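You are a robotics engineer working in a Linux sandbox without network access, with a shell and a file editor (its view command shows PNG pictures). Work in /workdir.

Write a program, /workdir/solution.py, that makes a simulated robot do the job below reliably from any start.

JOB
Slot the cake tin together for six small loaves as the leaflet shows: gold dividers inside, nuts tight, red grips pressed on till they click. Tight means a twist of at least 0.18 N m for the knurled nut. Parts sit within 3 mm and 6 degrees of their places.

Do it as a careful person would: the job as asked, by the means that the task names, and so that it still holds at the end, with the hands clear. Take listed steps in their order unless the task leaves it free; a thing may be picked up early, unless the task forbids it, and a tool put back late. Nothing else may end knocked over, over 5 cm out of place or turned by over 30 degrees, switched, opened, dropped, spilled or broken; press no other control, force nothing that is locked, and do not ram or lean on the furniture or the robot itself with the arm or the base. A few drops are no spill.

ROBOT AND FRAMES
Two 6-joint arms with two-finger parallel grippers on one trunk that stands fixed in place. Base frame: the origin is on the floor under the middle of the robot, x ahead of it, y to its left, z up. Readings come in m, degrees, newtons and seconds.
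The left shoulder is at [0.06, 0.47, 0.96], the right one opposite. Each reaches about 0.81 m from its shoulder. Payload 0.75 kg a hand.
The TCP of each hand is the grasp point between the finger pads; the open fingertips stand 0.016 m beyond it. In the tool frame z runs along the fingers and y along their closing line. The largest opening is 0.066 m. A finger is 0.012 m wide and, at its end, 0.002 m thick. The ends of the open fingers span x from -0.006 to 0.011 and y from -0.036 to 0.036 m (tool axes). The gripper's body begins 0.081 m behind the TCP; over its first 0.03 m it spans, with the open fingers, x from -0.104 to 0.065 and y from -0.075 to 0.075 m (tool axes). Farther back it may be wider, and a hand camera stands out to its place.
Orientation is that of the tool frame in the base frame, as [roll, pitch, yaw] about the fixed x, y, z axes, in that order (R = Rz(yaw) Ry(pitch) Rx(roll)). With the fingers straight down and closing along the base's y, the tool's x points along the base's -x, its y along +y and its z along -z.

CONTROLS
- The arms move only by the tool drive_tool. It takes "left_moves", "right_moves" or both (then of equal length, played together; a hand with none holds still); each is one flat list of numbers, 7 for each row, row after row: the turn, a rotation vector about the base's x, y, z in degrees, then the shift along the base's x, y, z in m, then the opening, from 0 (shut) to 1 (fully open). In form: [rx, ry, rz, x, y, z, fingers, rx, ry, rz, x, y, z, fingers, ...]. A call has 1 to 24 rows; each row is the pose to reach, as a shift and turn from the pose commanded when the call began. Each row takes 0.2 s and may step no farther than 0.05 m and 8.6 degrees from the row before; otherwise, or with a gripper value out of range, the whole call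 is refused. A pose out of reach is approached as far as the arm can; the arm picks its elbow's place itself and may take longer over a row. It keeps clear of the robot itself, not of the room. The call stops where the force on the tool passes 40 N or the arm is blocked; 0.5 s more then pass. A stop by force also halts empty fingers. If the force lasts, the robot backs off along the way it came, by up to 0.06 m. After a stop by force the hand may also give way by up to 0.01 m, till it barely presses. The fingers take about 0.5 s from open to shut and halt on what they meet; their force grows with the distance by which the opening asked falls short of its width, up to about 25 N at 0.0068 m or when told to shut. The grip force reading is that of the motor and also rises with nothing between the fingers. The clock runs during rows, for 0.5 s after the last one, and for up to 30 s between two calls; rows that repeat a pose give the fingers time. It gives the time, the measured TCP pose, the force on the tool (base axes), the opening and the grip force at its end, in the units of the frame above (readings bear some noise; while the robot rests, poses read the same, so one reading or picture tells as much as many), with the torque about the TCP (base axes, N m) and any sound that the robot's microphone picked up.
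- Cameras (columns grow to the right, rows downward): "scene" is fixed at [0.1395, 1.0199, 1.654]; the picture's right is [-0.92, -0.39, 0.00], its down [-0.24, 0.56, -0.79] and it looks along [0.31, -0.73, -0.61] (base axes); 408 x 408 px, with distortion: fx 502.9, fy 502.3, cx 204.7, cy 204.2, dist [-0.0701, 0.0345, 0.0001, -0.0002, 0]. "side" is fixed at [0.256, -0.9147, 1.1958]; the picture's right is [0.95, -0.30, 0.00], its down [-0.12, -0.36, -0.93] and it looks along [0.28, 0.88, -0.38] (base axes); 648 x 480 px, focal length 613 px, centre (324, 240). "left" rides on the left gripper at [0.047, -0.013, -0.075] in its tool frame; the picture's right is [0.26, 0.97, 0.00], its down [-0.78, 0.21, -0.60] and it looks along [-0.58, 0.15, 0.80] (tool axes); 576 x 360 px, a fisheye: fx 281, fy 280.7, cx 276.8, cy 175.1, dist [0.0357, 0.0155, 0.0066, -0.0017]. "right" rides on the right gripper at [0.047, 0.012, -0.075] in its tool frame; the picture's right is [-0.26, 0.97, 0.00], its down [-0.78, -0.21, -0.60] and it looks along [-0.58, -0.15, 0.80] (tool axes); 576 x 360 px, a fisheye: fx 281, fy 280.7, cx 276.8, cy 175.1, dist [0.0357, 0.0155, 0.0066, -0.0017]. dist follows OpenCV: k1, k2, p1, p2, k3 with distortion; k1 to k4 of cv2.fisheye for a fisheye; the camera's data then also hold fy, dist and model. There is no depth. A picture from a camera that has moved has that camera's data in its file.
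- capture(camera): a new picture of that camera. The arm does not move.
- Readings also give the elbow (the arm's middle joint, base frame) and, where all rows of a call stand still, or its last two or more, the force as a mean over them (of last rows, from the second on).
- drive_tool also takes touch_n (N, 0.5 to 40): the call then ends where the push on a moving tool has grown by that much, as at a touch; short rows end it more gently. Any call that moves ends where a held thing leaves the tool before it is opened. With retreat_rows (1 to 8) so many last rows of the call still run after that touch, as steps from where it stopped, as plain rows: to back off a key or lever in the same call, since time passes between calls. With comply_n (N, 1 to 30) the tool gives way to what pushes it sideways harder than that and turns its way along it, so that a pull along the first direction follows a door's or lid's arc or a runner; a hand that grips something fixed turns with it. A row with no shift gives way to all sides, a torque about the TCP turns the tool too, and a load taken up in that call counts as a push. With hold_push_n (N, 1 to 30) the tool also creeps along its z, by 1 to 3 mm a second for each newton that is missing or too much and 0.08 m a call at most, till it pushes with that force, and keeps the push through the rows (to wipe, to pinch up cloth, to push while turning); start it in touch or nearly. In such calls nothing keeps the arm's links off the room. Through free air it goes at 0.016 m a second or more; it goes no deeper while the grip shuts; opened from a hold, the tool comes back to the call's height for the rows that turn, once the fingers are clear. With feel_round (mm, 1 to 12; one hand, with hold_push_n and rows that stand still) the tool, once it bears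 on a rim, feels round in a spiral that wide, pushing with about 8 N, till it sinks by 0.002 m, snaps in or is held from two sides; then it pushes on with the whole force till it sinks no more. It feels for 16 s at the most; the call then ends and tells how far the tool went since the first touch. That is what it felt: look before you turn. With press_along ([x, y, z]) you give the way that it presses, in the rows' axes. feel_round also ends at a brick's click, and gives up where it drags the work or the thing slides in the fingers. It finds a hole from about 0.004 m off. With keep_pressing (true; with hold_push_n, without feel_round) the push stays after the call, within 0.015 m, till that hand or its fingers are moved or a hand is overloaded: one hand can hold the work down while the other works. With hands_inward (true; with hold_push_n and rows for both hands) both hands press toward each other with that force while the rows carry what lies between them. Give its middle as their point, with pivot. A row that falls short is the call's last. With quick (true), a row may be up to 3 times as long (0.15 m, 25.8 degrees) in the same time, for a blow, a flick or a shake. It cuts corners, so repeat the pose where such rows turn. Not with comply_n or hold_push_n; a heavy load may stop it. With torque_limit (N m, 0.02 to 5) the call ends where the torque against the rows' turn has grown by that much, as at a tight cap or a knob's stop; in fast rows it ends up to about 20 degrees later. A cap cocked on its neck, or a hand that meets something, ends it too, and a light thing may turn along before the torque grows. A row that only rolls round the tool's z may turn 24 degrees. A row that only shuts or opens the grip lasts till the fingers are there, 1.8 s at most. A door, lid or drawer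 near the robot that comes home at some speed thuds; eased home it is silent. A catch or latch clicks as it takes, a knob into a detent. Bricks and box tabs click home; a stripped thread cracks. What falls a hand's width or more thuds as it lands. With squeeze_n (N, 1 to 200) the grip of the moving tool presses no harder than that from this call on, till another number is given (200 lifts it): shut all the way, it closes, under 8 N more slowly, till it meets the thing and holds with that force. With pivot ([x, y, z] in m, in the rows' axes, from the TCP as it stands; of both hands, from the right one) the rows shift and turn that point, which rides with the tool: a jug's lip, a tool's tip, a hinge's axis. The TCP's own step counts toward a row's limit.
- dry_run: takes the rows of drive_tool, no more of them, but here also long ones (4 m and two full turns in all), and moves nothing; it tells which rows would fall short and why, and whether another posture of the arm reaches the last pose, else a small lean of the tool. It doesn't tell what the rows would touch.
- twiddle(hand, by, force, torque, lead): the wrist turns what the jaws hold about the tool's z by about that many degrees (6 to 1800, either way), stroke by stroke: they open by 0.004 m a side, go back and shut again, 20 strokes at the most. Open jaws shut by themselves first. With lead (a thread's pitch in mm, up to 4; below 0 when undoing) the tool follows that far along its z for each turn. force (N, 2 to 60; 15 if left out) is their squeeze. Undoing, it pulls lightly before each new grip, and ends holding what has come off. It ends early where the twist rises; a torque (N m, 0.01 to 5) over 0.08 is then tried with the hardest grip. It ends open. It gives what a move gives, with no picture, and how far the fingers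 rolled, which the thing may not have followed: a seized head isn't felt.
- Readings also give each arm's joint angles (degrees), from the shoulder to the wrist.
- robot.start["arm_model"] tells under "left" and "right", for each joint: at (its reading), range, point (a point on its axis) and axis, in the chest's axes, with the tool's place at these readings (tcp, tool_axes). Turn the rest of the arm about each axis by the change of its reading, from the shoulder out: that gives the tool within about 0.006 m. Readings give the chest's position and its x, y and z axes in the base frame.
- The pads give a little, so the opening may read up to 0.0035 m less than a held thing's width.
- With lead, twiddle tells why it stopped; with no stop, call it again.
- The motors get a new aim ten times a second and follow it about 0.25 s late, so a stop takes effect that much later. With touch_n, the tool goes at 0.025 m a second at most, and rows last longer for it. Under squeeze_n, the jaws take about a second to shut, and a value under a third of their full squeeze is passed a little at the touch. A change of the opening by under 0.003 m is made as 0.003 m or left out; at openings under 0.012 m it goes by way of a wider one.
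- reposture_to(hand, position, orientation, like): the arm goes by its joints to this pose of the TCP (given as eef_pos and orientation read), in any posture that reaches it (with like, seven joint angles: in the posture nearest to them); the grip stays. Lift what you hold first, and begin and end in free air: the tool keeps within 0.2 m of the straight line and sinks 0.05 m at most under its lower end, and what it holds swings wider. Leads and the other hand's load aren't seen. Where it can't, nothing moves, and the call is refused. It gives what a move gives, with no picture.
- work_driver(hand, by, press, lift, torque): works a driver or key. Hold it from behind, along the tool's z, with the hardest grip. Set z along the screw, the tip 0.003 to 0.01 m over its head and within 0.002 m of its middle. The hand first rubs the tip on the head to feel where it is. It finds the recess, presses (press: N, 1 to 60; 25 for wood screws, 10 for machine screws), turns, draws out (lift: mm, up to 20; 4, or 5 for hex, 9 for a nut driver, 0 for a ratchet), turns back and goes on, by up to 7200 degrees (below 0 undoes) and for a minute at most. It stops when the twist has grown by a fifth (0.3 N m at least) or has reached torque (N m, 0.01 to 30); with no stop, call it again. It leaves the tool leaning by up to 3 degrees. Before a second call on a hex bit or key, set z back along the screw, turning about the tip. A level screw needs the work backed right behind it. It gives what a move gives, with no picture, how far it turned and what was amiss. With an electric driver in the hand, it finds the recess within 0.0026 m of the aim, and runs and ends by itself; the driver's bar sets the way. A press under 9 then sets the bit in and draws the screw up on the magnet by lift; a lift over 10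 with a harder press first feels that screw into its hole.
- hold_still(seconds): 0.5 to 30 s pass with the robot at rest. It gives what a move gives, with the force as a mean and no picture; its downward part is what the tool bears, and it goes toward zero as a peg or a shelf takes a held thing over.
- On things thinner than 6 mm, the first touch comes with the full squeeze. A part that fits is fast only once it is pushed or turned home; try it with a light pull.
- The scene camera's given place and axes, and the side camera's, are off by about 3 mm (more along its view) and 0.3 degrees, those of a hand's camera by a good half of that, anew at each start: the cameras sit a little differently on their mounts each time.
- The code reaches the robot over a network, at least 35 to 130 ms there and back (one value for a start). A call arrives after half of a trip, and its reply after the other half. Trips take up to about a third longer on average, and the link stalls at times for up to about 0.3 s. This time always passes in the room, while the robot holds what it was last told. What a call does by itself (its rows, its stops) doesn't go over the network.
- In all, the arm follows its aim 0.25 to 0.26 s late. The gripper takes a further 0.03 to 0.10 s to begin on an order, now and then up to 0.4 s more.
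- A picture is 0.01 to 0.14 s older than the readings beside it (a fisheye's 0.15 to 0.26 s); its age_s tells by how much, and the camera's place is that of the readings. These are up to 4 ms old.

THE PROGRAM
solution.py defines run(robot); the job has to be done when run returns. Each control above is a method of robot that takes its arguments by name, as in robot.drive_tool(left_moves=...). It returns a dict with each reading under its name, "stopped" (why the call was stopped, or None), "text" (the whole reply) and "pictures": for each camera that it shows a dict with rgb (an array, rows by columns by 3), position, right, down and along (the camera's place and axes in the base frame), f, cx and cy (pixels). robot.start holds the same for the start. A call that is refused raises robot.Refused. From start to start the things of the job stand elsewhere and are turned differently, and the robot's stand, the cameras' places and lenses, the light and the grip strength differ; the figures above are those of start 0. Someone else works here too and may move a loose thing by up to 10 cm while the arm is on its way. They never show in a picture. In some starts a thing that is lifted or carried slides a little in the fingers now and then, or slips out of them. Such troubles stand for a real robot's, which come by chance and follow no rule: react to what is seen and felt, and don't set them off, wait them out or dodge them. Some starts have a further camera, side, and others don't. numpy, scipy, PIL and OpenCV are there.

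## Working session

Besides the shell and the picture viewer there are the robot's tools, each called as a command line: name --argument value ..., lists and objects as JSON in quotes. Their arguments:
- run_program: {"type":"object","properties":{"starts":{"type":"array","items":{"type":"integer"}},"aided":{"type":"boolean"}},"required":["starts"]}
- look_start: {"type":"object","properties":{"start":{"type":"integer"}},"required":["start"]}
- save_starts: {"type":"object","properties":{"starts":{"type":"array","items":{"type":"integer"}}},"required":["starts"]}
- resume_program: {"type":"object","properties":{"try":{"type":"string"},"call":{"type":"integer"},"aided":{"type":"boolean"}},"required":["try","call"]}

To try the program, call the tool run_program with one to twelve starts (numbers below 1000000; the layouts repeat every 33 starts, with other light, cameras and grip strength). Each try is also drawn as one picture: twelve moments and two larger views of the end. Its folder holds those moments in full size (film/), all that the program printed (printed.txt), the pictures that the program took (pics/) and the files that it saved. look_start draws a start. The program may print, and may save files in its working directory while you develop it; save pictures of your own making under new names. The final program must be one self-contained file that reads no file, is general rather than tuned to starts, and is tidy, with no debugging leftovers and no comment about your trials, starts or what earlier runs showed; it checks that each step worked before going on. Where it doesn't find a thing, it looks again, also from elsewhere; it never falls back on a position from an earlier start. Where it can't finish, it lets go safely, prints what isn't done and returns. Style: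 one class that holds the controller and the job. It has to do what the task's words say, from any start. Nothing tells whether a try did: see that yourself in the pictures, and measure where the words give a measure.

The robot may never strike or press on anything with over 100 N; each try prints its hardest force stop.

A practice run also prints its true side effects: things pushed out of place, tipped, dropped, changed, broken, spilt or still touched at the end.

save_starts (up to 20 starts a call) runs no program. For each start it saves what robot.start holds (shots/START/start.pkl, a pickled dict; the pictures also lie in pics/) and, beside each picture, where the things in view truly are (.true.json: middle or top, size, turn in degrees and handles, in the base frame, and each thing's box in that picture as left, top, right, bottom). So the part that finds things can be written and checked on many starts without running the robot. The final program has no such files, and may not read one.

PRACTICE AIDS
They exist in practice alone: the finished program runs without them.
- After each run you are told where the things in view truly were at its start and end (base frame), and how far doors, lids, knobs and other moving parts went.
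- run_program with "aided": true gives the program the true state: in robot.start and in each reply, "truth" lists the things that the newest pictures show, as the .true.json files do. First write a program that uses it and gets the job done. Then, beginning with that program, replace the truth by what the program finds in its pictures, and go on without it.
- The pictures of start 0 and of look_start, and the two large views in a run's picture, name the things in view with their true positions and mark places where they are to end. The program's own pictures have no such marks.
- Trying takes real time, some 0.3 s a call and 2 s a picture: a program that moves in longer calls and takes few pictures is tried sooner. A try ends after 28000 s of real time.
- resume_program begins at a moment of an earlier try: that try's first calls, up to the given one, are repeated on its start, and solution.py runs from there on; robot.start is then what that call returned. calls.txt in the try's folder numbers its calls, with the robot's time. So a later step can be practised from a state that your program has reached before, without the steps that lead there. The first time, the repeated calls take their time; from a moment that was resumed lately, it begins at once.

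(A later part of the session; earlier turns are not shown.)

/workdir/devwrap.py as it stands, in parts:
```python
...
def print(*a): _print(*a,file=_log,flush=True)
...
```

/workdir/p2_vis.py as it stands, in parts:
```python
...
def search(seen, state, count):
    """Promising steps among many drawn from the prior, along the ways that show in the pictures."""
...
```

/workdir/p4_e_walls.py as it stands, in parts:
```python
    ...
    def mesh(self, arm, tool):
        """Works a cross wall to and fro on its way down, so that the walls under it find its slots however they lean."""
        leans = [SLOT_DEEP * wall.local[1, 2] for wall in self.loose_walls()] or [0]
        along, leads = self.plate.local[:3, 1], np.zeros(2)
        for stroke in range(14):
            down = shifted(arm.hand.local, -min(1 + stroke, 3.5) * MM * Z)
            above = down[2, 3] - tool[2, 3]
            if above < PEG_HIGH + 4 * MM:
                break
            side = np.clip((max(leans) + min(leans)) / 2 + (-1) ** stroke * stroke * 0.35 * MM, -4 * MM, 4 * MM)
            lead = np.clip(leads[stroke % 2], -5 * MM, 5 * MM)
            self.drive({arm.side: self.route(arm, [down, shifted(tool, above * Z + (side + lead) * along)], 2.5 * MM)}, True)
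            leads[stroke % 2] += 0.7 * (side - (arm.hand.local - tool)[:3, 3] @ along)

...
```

resume_program --try "065_start54" --call 217 --aided true

```text
start 54: the program ran to its end; ended at 349 s after 62 calls; force stops 0; side effects: none; picture: runs/077_start54/film.png
truly, at the start (base frame, m): tin floor plate middle [0.54, 0.022, 0.782], turned -89.0 degrees; side wall middle [0.565, 0.33, 0.783], turned -90.0 degrees; side wall middle [0.675, 0.33, 0.783], turned -90.0 degrees; middle divider middle [0.62, 0.33, 0.783], turned -90.0 degrees; end wall middle [0.54, -0.184, 0.783], turned -3.0 degrees; end wall middle [0.533, -0.303, 0.783], turned -3.0 degrees; cross divider middle [0.536, -0.244, 0.783], turned -3.0 degrees; cross divider middle [0.529, -0.363, 0.783], turned -3.0 degrees; knurled nut middle [0.475, 0.438, 0.755], turned 151.0 degrees; knurled nut middle [0.425, 0.375, 0.755], turned 105.0 degrees; knurled nut middle [0.405, 0.289, 0.755], turned 85.0 degrees; knurled nut middle [0.456, 0.223, 0.755], turned -38.0 degrees; tin grip middle [0.417, 0.455, 0.756], turned -46.0 degrees; tin grip middle [0.508, 0.284, 0.756], turned 5.0 degrees; small wall stand middle [0.545, 0.33, 0.754], turned -90.0 degrees; large wall stand middle [0.535, -0.273, 0.754], turned -93.0 degrees
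truly, at the end (base frame, m): tin floor plate middle [0.395, 0.019, 0.782], turned -46.0 degrees; side wall middle [0.33, -0.042, 0.779], turned -46.0 degrees; side wall middle [0.46, 0.082, 0.779], turned -46.0 degrees; middle divider middle [0.395, 0.02, 0.779], turned -46.0 degrees; end wall middle [0.457, -0.044, 0.779], turned 44.0 degrees; end wall middle [0.53, -0.332, 0.783], turned -2.0 degrees; cross divider middle [0.534, -0.272, 0.783], turned -2.0 degrees; cross divider middle [0.53, -0.392, 0.783], turned -2.0 degrees; knurled nut middle [0.439, 0.437, 0.755], turned 151.0 degrees; knurled nut middle [0.389, 0.374, 0.755], turned 105.0 degrees; knurled nut middle [0.369, 0.288, 0.755], turned 85.0 degrees; knurled nut middle [0.42, 0.222, 0.755], turned -38.0 degrees; tin grip middle [0.381, 0.454, 0.756], turned -46.0 degrees; tin grip middle [0.472, 0.283, 0.756], turned 5.0 degrees; large wall stand middle [0.533, -0.302, 0.754], turned -92.0 degrees; small wall stand middle [0.509, 0.329, 0.754], turned -90.0 degrees
```

```bash
cd /workdir && for r in 075_start95 076_start79 077_start54; do cat runs/$r/log.txt | sed 's/  */ /g; s/\] bel \[.*//; s/\] \[[^]]*\] true/] true/; s/F \[[^]]*\]//' | tail -n +6 | grep -v "from\| \. bel" | cut -c1-130; done
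```

```text
 407s #293 mesh bel [-0.2 -0.2 39.3] true [ 0.2 -1.6 40.2] 0  ['1.5,3.0/t5', '0.0,0.0/t0', '0.5,2.0/t3'
 408s #295 m bel [-0.2 4.2 37.4] true [ 0.1 2.7 38.2] 1  ['1.5,3.0/t6', '0.0,0.0/t0', '0.5,2.0/t4'
 409s #297 m bel [-0. 3.8 35.8] true [ 0.8 2. 36.2] 1  ['1.5,3.0/t6', '0.0,0.0/t0', '0.5,2.0/t4'
 410s #299 m bel [ 0.1 1.4 34.5] true [ 0.9 0.6 35.2] 0  ['1.5,3.0/t6', '0.7,-0.7/t1', '0.5,2.0/t4'
 412s #301 m bel [ 0.2 0.3 32.3] true [ 0.9 -0.9 33.2] 0  ['0.9,0.9/t2', '0.0,0.0/t0', '1.2,1.3/t3'
 413s #303 m bel [ 0.2 2.7 29.1] true [ 0.8 2. 30.2] 0  ['1.5,3.0/t5', '0.7,2.1/t3', '0.5,2.0/t4'
 415s #305 m bel [ 0.3 0.5 27.1] true [ 0.9 -0.9 28.2] 1  ['0.9,-0.5/t0', '0.0,0.0/t0', '1.2,-0.1/t0'
 416s #307 m bel [ 0.3 3.1 24.5] true [ 0.8 2. 25.2] 0  ['1.5,3.0/t5', '-0.1,2.8/t5', '0.5,2.0/t4'
 420s #312 to bel [ 0.3 -0.4 -0.2] true [ 0.9 -0.9 0.2] 0  ['0.9,-0.5/t0', '0.7,-0.7/t0', '1.2,-0.1/t0'
 423s #317 lowered left -0.3 in 44 calls seat err 0.0 [ 0.5 0.3 -0.4 -0.3 -0.2 -0. ] t0 []
end calls 317 t 422.8
 454s #323 mesh bel [ 0.1 0.8 39.4] true [ 0.6 -1.1 40.2] 0  ['0.1,2.6/t6', '-0.6,-0.8/t0', '-2.0,-0.0/t0'
 455s #325 m bel [ 0.1 1.1 37.5] true [ 0.4 0.3 38.2] 0  ['0.1,2.6/t6', '0.0,0.0/t0', '-2.0,-0.0/t0'
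 456s #327 m bel [-1.1 0.3 35.8] true [-0.8 -1.4 36.2] 0  ['0.1,2.6/t6', '0.0,0.0/t0', '-1.1,-0.6/t1'
 458s #329 m bel [-1.3 1.5 32.8] true [-1. 0. 34.2] 1  ['0.1,2.6/t6', '0.0,0.0/t0', '-1.4,0.8/t1'
 459s #331 m bel [-1.2 0.5 29.6] true [ 0. -2. 31.2] 2  ['0.6,-0.2/t1', '-0.4,-2.2/t5', '-1.5,-2.8/t6'
 461s #333 m bel [-1.2 0.9 29.1] true [-0.8 -1.4 30.2] 3  ['-0.3,0.4/t1', '-0.9,-3.0/t6', '-1.5,-2.8/t6'
 463s #335 m bel [-1.4 1. 28.2] true [-0.8 -1.4 30.2] 3  ['0.6,-0.2/t1', '-0.1,-3.6/t6', '-1.3,-4.2/t7'
 464s #337 m bel [-1.2 1.6 27.7] true [-0.2 -0.6 29.2] 4  ['-0.3,0.4/t2', '-0.9,-3.0/t5', '-1.5,-2.8/t5'
 466s #339 m bel [-1.7 -1.1 27.4] true [-0.8 -1.4 29.2] 3  ['1.1,0.6/t2', '-0.9,-3.0/t6', '-2.3,-2.2/t5'
 468s #341 m bel [-0.8 3.6 25.2] true [-0.1 3. 27.2] 4  ['0.7,3.4/t6', '-0.2,1.4/t4', '-0.8,1.6/t4'
 471s #346 to bel [-0.2 -2.1 -0.4] true [ 0.6 -1.1 0.2] 0  ['0.6,-0.2/t0', '0.0,0.0/t0', '0.3,-0.4/t0'
 475s #351 lowered left -0.6 in 49 calls seat err 0.0 [ 0.2 1.3 -0.2 0.2 -0.1 -0.3] t0 []
end calls 351 t 474.6
 330s #252 mesh bel [ 0.2 -0.3 38.4] true [ 0.9 -2.7 39.2] 0  ['0.5,3.0/t6', '0.6,3.6/t6', '-1.2,-0.9/t2'
 331s #254 m bel [ 0.1 1.2 37.6] true [ 0.9 -1.2 39.2] 0  ['0.5,3.0/t6', '0.6,3.6/t6', '-0.6,-0.2/t0'
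 332s #256 m bel [-0. 1.6 35.8] true [ 0.2 -0.6 37.2] 0  ['0.5,3.0/t6', '0.6,3.6/t6', '-0.6,-0.2/t0'
 334s #258 m bel [-0.1 0.1 33.6] true [ 0.2 -2. 35.2] 0  ['0.5,3.0/t6', '-0.1,2.8/t5', '-1.2,-0.9/t2'
 335s #260 m bel [-0.2 -0.7 33.8] true [ 0.9 -2.7 35.2] 0  ['0.5,3.0/t6', '0.6,2.1/t5', '-0.5,-1.6/t2'
 336s #262 m bel [-0.1 0.3 33.6] true [ 0.9 -1.2 35.2] 0  ['0.5,3.0/t6', '0.6,2.1/t6', '-1.2,-0.9/t0'
 338s #264 m bel [-0.2 -1.2 33.8] true [ 0.9 -2.7 35.2] 0  ['0.5,3.0/t6', '0.6,2.1/t5', '-0.5,-1.6/t2'
 339s #266 m bel [-0.1 3.1 32.6] true [ 0.8 1.6 33.2] 0  ['0.5,3.0/t6', '0.6,2.1/t6', '-0.6,1.2/t2'
 341s #268 m bel [ 0.5 0.9 26.9] true [ 0.9 -1.2 28.2] 1  ['0.6,0.2/t2', '0.7,0.7/t2', '0.9,-0.1/t0'
 342s #270 m bel [ 0.1 3. 24.9] true [ 0.8 1.6 26.2] 0  ['1.2,2.3/t5', '0.6,2.1/t5', '0.8,1.3/t4'
 345s #274 to bel [ 0.1 -0.3 -0.7] true [ 1.6 -1.9 0.2] 0  ['1.3,-0.5/t0', '0.7,-0.7/t0', '0.2,-0.9/t0'
 348s #279 lowered left -0.7 in 45 calls seat err 0.0 [ 0.5 1.3 -0.8 0. -0.2 0. ] t0 []
end calls 279 t 348.3
```

```bash
cd /workdir && sed -i 's/stroke \* 0.35 \* MM/stroke * MM \/ 2/' p4_e_walls.py && for s in 54 60 65; do echo "-- $s"; grep -B9 -A9 "stayed still" runs/065_start$s/log.txt | cut -c1-250; done
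```

```text
-- 54
== checkpoint 6 call 873 t=1183
1232s #899 turned [448.2  53.8] -98 off [ 9.1 -6.7] 2.0 [3.3 1.1 0. ] y-0.6 t0 ['37@821', '312@821', '-', '243@821']
1282s #936   lower left 8.3 [ 1.9 -0.9] Fz 11.0
1295s #949   lower left 7.8 [ 1.9 -0.7] Fz 10.6
1305s #959   lower left 8.2 [-0.6  0. ] Fz 12.6
1319s #973   lower left 3.8 [ 0.3 -0.4] Fz 17.9
1325s #978   started True [-0.  -0.1] gap 0.7 up -0.6 n827
   [stop] 1396s row 1 (right hand): the held thing left the tool; the commanded 
1401s #1014 !! RuntimeError nuts:2739/fit_nut_on:2913/fit_nut_on:2503/screw_down:2483/tighten:2845/tighten:2464/regrip:2430
Trouble: the tin hasn't stayed still
1415s #1022 recovered [2.5 2.8 0. ] y-0.5 t0
== checkpoint 6 call 1023 t=1416
1462s #1053    (-3) 5.8 (+1) 4.8 (+4) 4.0 (-2) 3.0 (-1) 2.1 (-2) -156:6/1 -72:5/4 11:5/10 17:6/1 101:12/7 162:10/7 | z 1.1 twist 0.04 walk [ 2.1  1.3 -0.5] gap 24.1
1476s #1065    (-3) -156:2/7 -147:1/-31S -142:31/34 -140:39/39 | z 0.9 twist 0.33 walk [1.1 1.7 0.1] gap 24.1
1481s #1071 nut True ['37@821', '312@821', '351@821', '244@821'] [2.  1.8 0. ] y-0.4 t0 grid [0.5 0.4 0.2] max 1.5
== checkpoint 6 call 1072 t=1483
== checkpoint 7 call 1072 t=1483
1483s #1072 move grip [389.5 463.9 756.1] [4.5 3.9 0.1] y-0.1 t90
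1518s #1086   lower left 0.8 [-0.   1.2] Fz 4.9
--
1744s #1230   lower left 1.1 [0.9 0.3] Fz 6.6
   [sound] 1750s #1236 snap
1751s #1237  press True steps 6 sank 1.3 lean 33
1754s #1241 grip grid [ 1.  -0.3  0.2] max 2.2
== checkpoint 7 call 1242 t=1755
== checkpoint 8 call 1242 t=1755
1763s #1245 stand [-35.6   4.4] [1.7 3.2 0. ] y-0.3 t0
1768s #1248 stand [ -2.7 -28.3] [0.8 0.4 0. ] y89.7 t0
== checkpoint 9 call 1249 t=1769
END wall 2.2 1.0 0.6 1.9 0.6 0.6 1.4 | nut 1.0 1.4 1.0 0.3 | grip 1.8 1.2 | tilt 1 | s 36 | l 28 ["365:a wall doesn't go down into its pl", '411:the wall has slipped out of the fi', "1401:the tin hasn't stayed still"]
end calls 1253 t 1771.3
-- 60
1260s #912    (-2) -156:6/4 -153:2/-11S -148:21/21 -145:32/27 -143:36/32 | z 0.4 twist 0.26 walk [0.7 1.1 0.3] gap 24.1
1265s #918 nut True ['72@821', '284@821', '-', '248@821'] [ 1.9  0.3 -0. ] y-0.3 t0 grid [-0.2 -0.3  0.2] max 0.7
== checkpoint 6 call 919 t=1266
1306s #942 turned [447.  -74.7] -95 off [23.4  3.3] 20.0 [ 2.4 -0.4 -0. ] y0.7 t0 ['73@821', '285@821', '-', '249@821']
1358s #982   lower left 3.3 [0.5 0.1] Fz 13.2
1364s #987   started True [0.7 0.1] gap 0.6 up 0.6 n827
   [stop] 1458s row 5 (right hand): the held thing left the tool; the commanded 
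1465s #1041    (-4) 5.8 (-2) 4.9 (+3) 4.9 (+1) 3.7 (+2) 2.6 (-2) -156:8/3 -73:17/6 11:7/3 40:0/1S 46:9/4 130:11/5 161:16/4 | z 1.3 twist 0.02 walk [-0.6 -3.6 -0.6] gap 24.1
1470s #1044 !! RuntimeError nuts:2739/fit_nut_on:2913/fit_nut_on:2503/screw_down:2483/tighten:2845/tighten:2464/regrip:2430
Trouble: the tin hasn't stayed still
1484s #1052 recovered [ 2.1 -0.3 -0. ] y0.0 t0
== checkpoint 6 call 1053 t=1485
1520s #1083    (+3) -156:10/10 -149:-3/1 -147:2/-11S -143:26/27 -140:26/24 -138:35/31 -136:35/42 | z 1.2 twist 0.30 walk [ 0.5  1.5 -0.1] gap 24.1
1524s #1089 nut True ['76@821', '285@821', '267@821', '249@821'] [ 1.8 -0.6 -0. ] y0.7 t0 grid [ 0.  -0.5  0.2] max 1.3
== checkpoint 6 call 1090 t=1526
== checkpoint 7 call 1090 t=1526
1554s #1105  held [ 2.2 -0.1 -0.2] y-0.1 t0 | plate [ 2.2 -0.3 -0. ] y0.6 t0 | pad [-0.3 -0.3 -0.1  0.1 -0.2  0.3]
1560s #1113  held [ 1.9 -0.2 -1.1] y-0.7 t1 | plate [ 2.1 -0.3 -0. ] y0.6 t0 | pad [-0.2 -0.2 -0.2  0.1 -0.3  0.4]
1567s #1119   lower left 13.4 [ 2.  -0.7] Fz 9.8
--
   [sound] 1722s #1237 snap
1723s #1238  press True steps 5 sank 1.2 lean 33
1725s #1242 grip grid [-0.5 -0.4  0.2] max 1.3
== checkpoint 7 call 1243 t=1727
== checkpoint 8 call 1243 t=1727
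1746s #1259 slid small stand [22.3 -4.2  0. ] got [21.  -6.6] -1.0 [0.1 1.3 0. ] y0.2 t0 gap 15.9
1746s #1259 stand [-20.3   0.7] [0.1 1.3 0. ] y0.2 t0
1752s #1262 stand [ -0.5 -31.2] [ 2.5 -0.1  0. ] y89.8 t0
== checkpoint 9 call 1263 t=1753
END wall 1.0 0.2 0.3 1.2 0.7 0.5 1.2 | nut 1.1 1.1 1.1 1.1 | grip 1.2 1.0 | tilt 0 | s 20 | l 31 ['508:the wall has slipped out of the fi', "1470:the tin hasn't stayed still"]
end calls 1267 t 1755.5
-- 65
 994s #691    (-4) 6.4 (+2) 5.7 (+1) 4.9 (-0) 3.9 (+6) 3.2 (+4) 2.3 (-9) -158:20/16 -153:34/30 -151:37/36 | z 1.4 twist 0.29 walk [-0.8 -0.1 -0. ] gap 24.0
 998s #697 nut True ['359@821', '-', '-', '298@821'] [ 0.4  1.6 -0. ] y0.0 t0 grid [ 1.  -0.4  0.2] max 1.9
== checkpoint 6 call 698 t=1000
1051s #740   lower left 2.6 [ 0.7 -0.4] Fz 14.5
1058s #745   started True [0.3 0.2] gap 0.8 up -0.2 n827
1136s #781    (-3) 4.8 (-0) 3.8 (+1) 3.0 (-1) 2.2 (-1) -157:9/7 -73:8/3 10:14/11 17:10/4 101:11/7 162:13/5 | z 0.4 twist 0.03 walk [ 1.3  1.6 -0.3] gap 24.1
   [stop] 1154s row 5 (right hand): the held thing left the tool; the commanded 
1168s #796    (-0) -157:10/4 -72:7/2 -46:0/2S -40:15/10 -34:14/4 50:8/5 133:15/2 162:15/4 | z 0.0 twist 0.02 walk [-0.2  0.5 -0.1] gap 24.1
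1173s #799 !! RuntimeError nuts:2739/fit_nut_on:2913/fit_nut_on:2503/screw_down:2483/tighten:2845/tighten:2464/regrip:2430
Trouble: the tin hasn't stayed still
1186s #807 recovered [ 1.2  2.  -0. ] y0.4 t0
== checkpoint 6 call 808 t=1188
1217s #832    (-1) -156:6/3 -134:3/-14S -130:29/26 -127:36/27 | z 0.0 twist 0.24 walk [-1.2  1.  -0. ] gap 24.0
1222s #838 nut True ['359@821', '230@821', '-', '297@821'] [ 0.7  1.5 -0. ] y0.1 t0 grid [1.1 0.  0.2] max 1.6
== checkpoint 6 call 839 t=1224
1271s #866 turned [395.6  33.8] -91 off [4.9 2. ] 0.2 [ 0.5  0.8 -0. ] y0.3 t0 ['359@821', '230@821', '-', '296@821']
1271s #866 move nut [477.9 426.5 752.2] [-14.1 -28.5  -1.8] y-67.8 t43
1278s #868   look_again nut [477.9 426.5 752.2] lean 32 calls 2 None | old [-14.1 -28.5  -1.8] y-67.8 t43
1278s #868  moved False [(array([456. , 403.2, 755.4]), '[-0.   1.2 -0.6] y-0.1 t90')]
--
1646s #1103   lower left 2.8 [-0.5 -0. ] Fz 5.7
   [sound] 1649s #1106 snap
1650s #1107  press True steps 3 sank 1.5 lean 19
1653s #1111 grip grid [1.1 0.2 0.2] max 2.1
== checkpoint 7 call 1112 t=1654
== checkpoint 8 call 1112 t=1654
1661s #1115 stand [ 6.3 36.4] [-0.8  3.9  0. ] y0.3 t0
1666s #1118 stand [ -0.6 -24. ] [-0.4  1.5  0. ] y-89.4 t0
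== checkpoint 9 call 1119 t=1667
END wall 1.2 1.0 2.1 1.0 1.0 1.0 1.1 | nut 0.7 0.7 0.7 0.7 | grip 1.1 1.9 | tilt 0 | s 37 | l 24 ['269:the wall has slipped out of the fi', '389:the wall has slipped out of the fi', "1172:the tin hasn't stayed still"]
end calls 1123 t 1669.2
```

```bash
cd /workdir; python - <<'E'
import re,glob
for f in sorted(glob.glob('/workdir/runs/06[025]_*/log.txt')):
    H=[[],[],[],[]]
    for l in open(f):
        m=re.search(r"\[('[-\d@]+'(, )?){4}\]",l)
        if m:
            for h,v in zip(H,eval(m.group(0))):
                if v!='-' and v.endswith('821'): h.append(int(v.split('@')[0]))
    print(f[14:26],' | '.join(' '.join('%+d'%((a-h[0]+180)%360-180) for a in h[1:]) for h in H))
E
```

```text
060_start37/ +0 -1 -2 -2 | +0 |  | +0 +0 +3
062_start43/ -1 +0 | +0 +0 +0 +0 |  | +0 +3 +2 +3 +0 +1
062_start47/ +0 -2 -2 -1 | +0 |  | -1 +1 +2
062_start49/ +0 +1 | +0 +0 +0 |  | -1 +2 +2 +2 +3
062_start55/ -4 -4 -5 -4 -5 -4 -4 | +0 | +1 +1 +1 | -3 -2 -1 -1 -1
062_start58/ +0 +1 | +0 +0 +0 +0 |  | +0 -1 +0 +0 +0 +0
062_start64/ -2 -1 -1 | +0 +0 +0 +0 +1 +1 | -6 -4 -4 -4 -4 | +0
062_start77/ +1 +1 +1 | +0 |  | -1 -1 +0 +0 -3
062_start81/ +1 +1 +1 +0 +1 | +0 -1 +0 | +0 | +1 +0 +1 +0 -1 -1 -1
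062_start84/ +0 +2 +2 +0 +1 |  | +0 +1 | +1 +1 +1 +1
062_start86/ +1 +1 +1 +1 +1 | +0 +1 +0 | +0 | +0 +0 +1 -3 -4 -3 -4
065_start54/ -1 -1 +0 | +0 +0 +0 +0 +1 | +1 | +0 +3 +3 +3 +7 +8 +8
065_start56/ +1 +0 +1 +1 +1 | +1 +0 +0 | -1 | +0 +0 +0 -2 -5 -5 -5
065_start57/ +0 +0 +1 | +0 |  | -1 -1 -1 -2 -4
065_start59/ -1 -1 | +0 |  | +0 +0 -1 +0
065_start60/ -4 -4 -3 +0 -1 | +1 +1 +0 | -2 | +0 +0 +0 +0 +1 +1 +0
065_start63/ +0 +1 +0 +0 -1 |  | +0 -1 | +0 +0 +1 +2
065_start65/ +0 +0 +1 | +0 +0 |  | +0 +0 -1 -2 -3
065_start69/ -1 +0 +0 | -1 -1 |  | +0 +0 -2 +0 -1
065_start79/ +0 +0 +0 +1 +0 | -2 -2 -3 | -1 | +0 +1 +1 -1 -1 -1 -4
065_start85/ +0 +1 +0 +1 +0 | +0 +0 -1 | +0 | +0 +0 -1 +1 +2 +2 +1
065_start94/ +0 +0 +0 +4 +4 | +0 +0 +0 | -2 | -1 -1 -1 -1 -1 -1 -1
065_start95/  |  |  | +0
```

```bash
cd /workdir && ls && wc -l p*.py && cat p4_f_nuts.py
```

```text
an1.py
an2.py
an3.py
bak10
bak11
bak7
bak8
bak9
base0.py
bundle0.pkl
data.py
dev.py
devwrap.py
e1.py
e2.py
e3.py
e4.py
ed.py
exp.py
exp_fric.py
faults
final_061.py
fit_finger.py
kin.py
lg.sh
lp.py
m1.py
m2.py
mk.sh
mock.py
mont.py
o1.txt
o2.txt
p1_geo.py
p2_vis.py
p2_w_sweep.py
p3_parts.py
p3_q_loose.py
p3_r_hand.py
p3_s_arm.py
p4_a_core.py
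p4_b_survey.py
p4_c_loose.py
p4_d_tin.py
p4_e_walls.py
p4_f_nuts.py
p4_g_grips.py
p4_h_job.py
p5_run.py
pc.py
pics
pk.py
plot.py
replay.py
runs
rv.py
s1.py
s2.py
s3.py
s4.py
s5.py
s6.py
s7.py
s8.py
s9.py
shots
sim.py
simall.sh
solution.py
start0
t.py
t10.py
t11.py
t12.py
t13.py
t14.py
t15.py
t16.py
t17.py
t18.py
t19.py
t2.py
t20.py
t21.py
t22.py
t23.py
t24.py
t25.py
t26.py
t27.py
t28.py
t3.py
t4.py
t5.py
t6.py
t7.py
t8.py
t9.py
truthutil.py
v
x1.py
x2.py
x3.py
x4.py
x5.py
x6.py
xc.py
   108 p1_geo.py
   381 p2_vis.py
    67 p2_w_sweep.py
   111 p3_parts.py
   180 p3_q_loose.py
    83 p3_r_hand.py
   169 p3_s_arm.py
   441 p4_a_core.py
   185 p4_b_survey.py
   153 p4_c_loose.py
   163 p4_d_tin.py
   278 p4_e_walls.py
   226 p4_f_nuts.py
    87 p4_g_grips.py
   162 p4_h_job.py
     4 p5_run.py
    12 pc.py
     9 pk.py
    22 plot.py
  2841 total

    # ---- nuts

    def stud_tool(self, frame, corner, above=0.0):
        """The upright tool pose that holds a nut so far above the beginning of a stud's thread."""
        place = apply(frame @ corner.seat, (THREAD + above + NUT_HOLD) * Z)
        return pose(place, hand_axes(bearing(self.left, place)))

    def steadyings(self, frame, corner):
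        """The ways in which the right hand can hold the tin by a corner while the left one turns a nut."""
        tool, tracks = self.stud_tool(frame, corner), self.corner_tracks(self.right, [frame, frame])
        tools = np.array([tool @ flat(0, 0, 0, angle * DEG) for angle in range(0, 360, 30)])
        for track in tracks:
            gap = min(hands_gap(shifted(track.tools[0], rise * Z), tools).min() for rise in (0, 0.06))
            track.strain = max(effort(self.right, track.tools[0]), 1.4 - gap / 0.03)
            track.cost += 0.01 / max(gap, MM) - 4 * apart(track.tools[0], tool)[0] + 100 * max(0, track.strain - 1)
        return tracks

    def stud_strain(self, frame, corner):
        """How awkward it is to work at a stud; beyond the table's edge, a push on it would tip the tin."""
        tool = self.stud_tool(frame, corner, 0.015)
        strain = max(effort(self.left, tool), 1 + (self.front - 0.06 - tool[0, 3]) / 0.04)
        if strain > 1:
            return strain
        return max(strain, min([1.5] + [track.strain for track in self.steadyings(frame, corner)]))

    def choose_nut_hold(self, nut):
        holds = [hold for hold in self.part_holds(nut, (0,)) if nut.flat and hold.raised < MM]
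        for hold in holds:
            hold.tool = pose(world(nut)[:3, 3] + (NUT_HOLD - 2 * MM) * Z - MM * hold.tool[:3, 0], hold.tool)
        return min(holds, key=lambda hold: hold.cost, default=None)

    def steady(self, corner):
        """Has the right hand hold the tin still for the work at a stud."""
        for _ in range(3):
            track = min(self.steadyings(self.plate.local, corner), key=lambda track: track.cost, default=None)
            if track is None or track.strain > 1.1:
                break
            # So light a squeeze would slip before it could undo a nut.
            track.squeeze = 8 if track.width > NUT_RADIUS else track.squeeze
            if self.pinch_corners([(self.right, track)]):
                return
        raise RuntimeError("can't hold the tin still")

    def upright(self, place, angle, ahead=0.0):
        """The left arm's joint readings with the tool upright, its last joint at an angle and a place so far along its x."""
        arm = self.left
        for shift in (ahead, 0):
            joints = np.r_[joints_for(arm, pose(place, hand_axes(bearing(arm, place))))[:5], angle]
            place = place - shift * true_pose(arm, joints, arm.errors)[:3, 0]
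        return joints

    def roll(self, joints, fast, **options):
        """Turns the left hand's last joint, which shakes the other joints' play out. Fast rows may do nothing but roll."""
        arm = self.left
        last = self.aim_for(arm, joints, 0)
        count = int(abs(last - arm.aim)[5] / ((23 if fast else 7) * DEG)) + 2
        aims = np.linspace(np.r_[last[:5], arm.aim[5]], last, count) if fast else np.linspace(arm.aim, last, count)[1:]
        reply = self.send({arm.side: [*aims, last]}, True, **options)
        arm.slack[:5] = 0
        return reply

    def set_nut(self, corner):
        """Sets the held nut on a stud, trying ever farther around where that is seen. True once the thread holds it."""
        arm, nut = self.left, self.left.held
        for attempt in range(-1, 9):
            self.see_held(arm)
            if apply(inverse(arm.hand.local), world(nut)[:3, 3])[2] < NUT_HOLD - 9 * MM:
                break
            stud, bias = apply(self.plate.local @ corner.seat, (THREAD - NUT_HALF) * Z), arm.bias
            aside = turn((bearing(arm, stud) + np.pi + 2.4 * (attempt - 1)) * Z) @ X * 0.7 * MM * max(attempt, 0) ** 0.5
            tool = shifted(arm.hand.local, stud + aside - apply(world(nut), -NUT_HALF * Z))
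            tool = pose(tool[:3, 3], turn(np.cross(tool[:3, 2], -Z)) @ tool[:3, :3])
            self.go([(arm, shifted(tool, (14 if attempt < 0 else 8) * MM * Z))], 0.7 * MM, 0.012)
            if attempt >= 0:
                started = self.lower(arm, shifted(tool, -3 * MM * Z), 5 * MM) < 6.5 * MM and self.start_nut(corner)
                arm.bias = bias
                if started:
                    return True
                self.take_nut_off()
        return False

    def start_nut(self, corner):
        """Gives the nut that sits on its stud a first stroke. True if it stays there under a light pull."""
        arm = self.left
        self.fingers(0, arm, squeeze=LIGHT_SQUEEZE)
        self.roll(self.upright(arm.hand.local[:3, 3], STROKE), True, torque_limit=0.17)
        arm.ahead, before = 0, arm.hand.local
        self.drive({arm.side: self.route(arm, [shifted(before, 5 * MM * Z)])}, True)
        risen, (aside, above) = arm.hand.local[2, 3] - before[2, 3], self.gap_to_stud(corner)
        self.drive({arm.side: self.route(arm, [before])}, True)
        return aside < 5 * MM and (risen < 1.5 * MM or above < 4.5 * MM)

    def gap_to_stud(self, corner):
        """How far the held nut is seen from the beginning of a stud's thread: across the line of sight, and in height."""
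        arm = self.left
        view = self.views(arm)[0]
        self.find_in_hand(arm, view)
        doubt, thread, place = self.doubt.copy(), apply(corner.seat, THREAD * Z), world(arm.held)[:3, 3]
        # A pull on a nut that holds may lift the tin's corner.
        self.loosen(self.plate, spread(2, 0.5))
        result = self.weigh([view], [body for body in self.bodies if hangs_on(body, self.plate)])
        plate, self.doubt = self.plate.local @ nudge((result.gain @ result.state)[self.plate.rows]), doubt
        sight = unit(place - world(view.node)[:3, 3])
        return length(np.cross(apply(plate, thread) - place, sight)), (place - apply(self.plate.local, thread))[2]

    def take_nut_off(self):
        """Turns the held nut back beyond where it was set on, so that the thread can't hold it, and lifts it."""
        arm = self.left
        self.roll(self.upright(arm.hand.local[:3, 3], -STROKE), True)
        self.rise(9 * MM, arm)
        self.fingers(0, arm)
        self.roll(self.upright(arm.hand.local[:3, 3], FIRST_ROLL), True)
        self.learn_lag(arm)

    def regrip(self, nut, squeeze, ahead, above, angle=-STROKE):
        """Lets go of a nut on its stud, turns the hand back, and takes the nut so far along and below the TCP."""
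        arm = self.left

        def goal():
            return true_pose(arm, self.upright(world(nut)[:3, 3] + above * Z, angle, ahead), arm.errors)

        if arm.opening == 0:
            place = apply(arm.hand.local, arm.ahead * X)
            self.loosen(self.plate, planar(0.5, 0.2) * length((place - world(nut)[:3, 3])[:2]) / MM)
            self.fingers(NUT_OPENING, arm)
            back = self.upright(np.r_[place[:2], max(goal()[2, 3], SWING_HEIGHT)], angle, ahead)
            if self.roll(back, True)["stopped"]:
                self.roll(back, True)
            self.learn_lag(arm)
        for _ in range(3):
            self.loosen(self.plate, planar(1, 0.4))
            self.loosen(nut, spread((0, 0, 0.5), 0))
            self.confirm(self.plate, arm)
            if effort(arm, goal()) > 1.25 or self.right.gap < STUD_RADIUS:
                raise RuntimeError("the tin hasn't stayed still")
            miss = np.abs(goal() - arm.hand.local)[:3, 3]
            if np.any(miss > MM * np.array([7, 7, 13])):
                arm.opening = NUT_OPENING
                self.rise(max(0, 0.03 + (goal() - arm.hand.local)[2, 3]), arm)
                self.fly([(arm, shifted(goal(), 0.03 * Z))])
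                self.confirm(self.plate, arm)
                self.close_on([(arm, goal())], 2 * NUT_RADIUS, squeeze)
            else:
                # The lead that short moves need against friction would be too much for the next stroke.
                bias = arm.bias
                if np.any(miss > MM * np.array([1.5, 1.5, 2])):
                    self.go([(arm, goal())], 1.2 * MM, rounds=3)
                self.fingers(0, arm, squeeze=squeeze)
                arm.bias = bias
            if abs(arm.gap - 0.025) < 4 * MM:
                arm.ahead, arm.axis = ahead, apply(arm.hand.local, ahead * X)
                return
            self.let_go(NUT_OPENING, arm)
            self.loosen(self.plate, planar(4, 2))
        self.fallen.append(nut)
        raise RuntimeError("can't get hold of a nut on its stud")

    def screw(self, nut, angle, fast=False, **options):
        """Turns the nut in the left hand about its stud, till the last joint is at an angle."""
        arm, before = self.left, self.left.joints[5]
        reply = self.roll(self.upright(arm.axis, angle, arm.ahead * (not fast)), fast, **options)
        height = nut.local[2, 3] - (arm.joints[5] - before) / (2 * np.pi) * PITCH
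        nut.local = pose((*nut.local[:2, 3], max(NUT_SEAT, height)))
        return reply

    def tighten(self, nut):
        """One slow stroke with the hardest grip, in small steps once the nut bites. Returns the twist that it has borne."""
        arm, last, most, free = self.left, 0, 0, False
        self.regrip(nut, 200, 2.2 * MM, NUT_HOLD)
        while most < TIGHT_TWIST and last > most - 0.08 and arm.aim[5] < STROKE - 3 * DEG:
            step = 84 if free else np.interp(last, (0.1, 0.2), (6.5, 2.5))
            reply = self.screw(nut, min(STROKE, (arm.aim - arm.bias)[5] + step * DEG), **{"torque_limit": 0.07} if free else {})
            twist = 0 if reply["stopped"] else reply["left_wrist_torque"][2] - WRIST_FRICTION
            last, most, free = twist, max(most, min(last + 0.02, twist)), twist < 0.06 and not reply["stopped"]
            if arm.gap < 0.021 or length((apply(arm.hand.local, arm.ahead * X) - arm.axis)[:2]) > 5 * MM:
                break
        return most

    def screw_down(self, nut):
        """Runs the nut down and tightens it. True once it sits on the walls and has borne the twist."""
        arm, twists = self.left, []
        for _ in range(16):
            if nut.local[2, 3] > NUT_SEAT + 2 * MM:
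                self.regrip(nut, LIGHT_SQUEEZE, 0.7 * MM, NUT_HOLD + MM)
                arm.axis = world(nut)[:3, 3] + (NUT_HOLD + MM) * Z
                self.screw(nut, STROKE, True, torque_limit=0.17)
            else:
                twists.append(self.tighten(nut))
                if max(twists) > TIGHT_TWIST or sum(twist > 0.85 * TIGHT_TWIST for twist in twists) > 2:
                    return True
        return False

    def fit_nut_on(self, corner):
        arm = self.left
        if corner.part is None:
            self.fetch("nut", self.choose_nut_hold)
        self.steady(corner)
        tool = self.stud_tool(self.plate.local, corner)
        if corner.part is None:
            self.carry(arm, shifted(tool @ flat(0, 0, 0, FIRST_ROLL), 0.025 * Z))
            if not self.set_nut(corner):
                raise RuntimeError("a nut doesn't go on to its stud")
            self.install(arm.held, corner)
            arm.held = None
        else:
            arm.opening = NUT_OPENING
            self.fly([(arm, shifted(tool, 0.05 * Z))])
        corner.done = self.screw_down(corner.part)
        self.leave_tin()
        if not corner.done:
            raise RuntimeError("a nut doesn't get tight")

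    def slacken(self, corner):
        """Undoes a tight nut by one stroke."""
        self.steady(corner)
        self.left.opening, corner.done = NUT_OPENING, False
        self.regrip(corner.part, 200, 2.2 * MM, NUT_HOLD, STROKE)
        self.screw(corner.part, STROKE - 145 * DEG)
        self.leave_tin()

    def leave_tin(self):
        self.take_weight(self.arms)
        self.let_go(NUT_OPENING, *self.arms, height=0.06)
        self.loosen(self.plate, planar(2, 1))
        self.confirm(self.plate, *self.arms)
```

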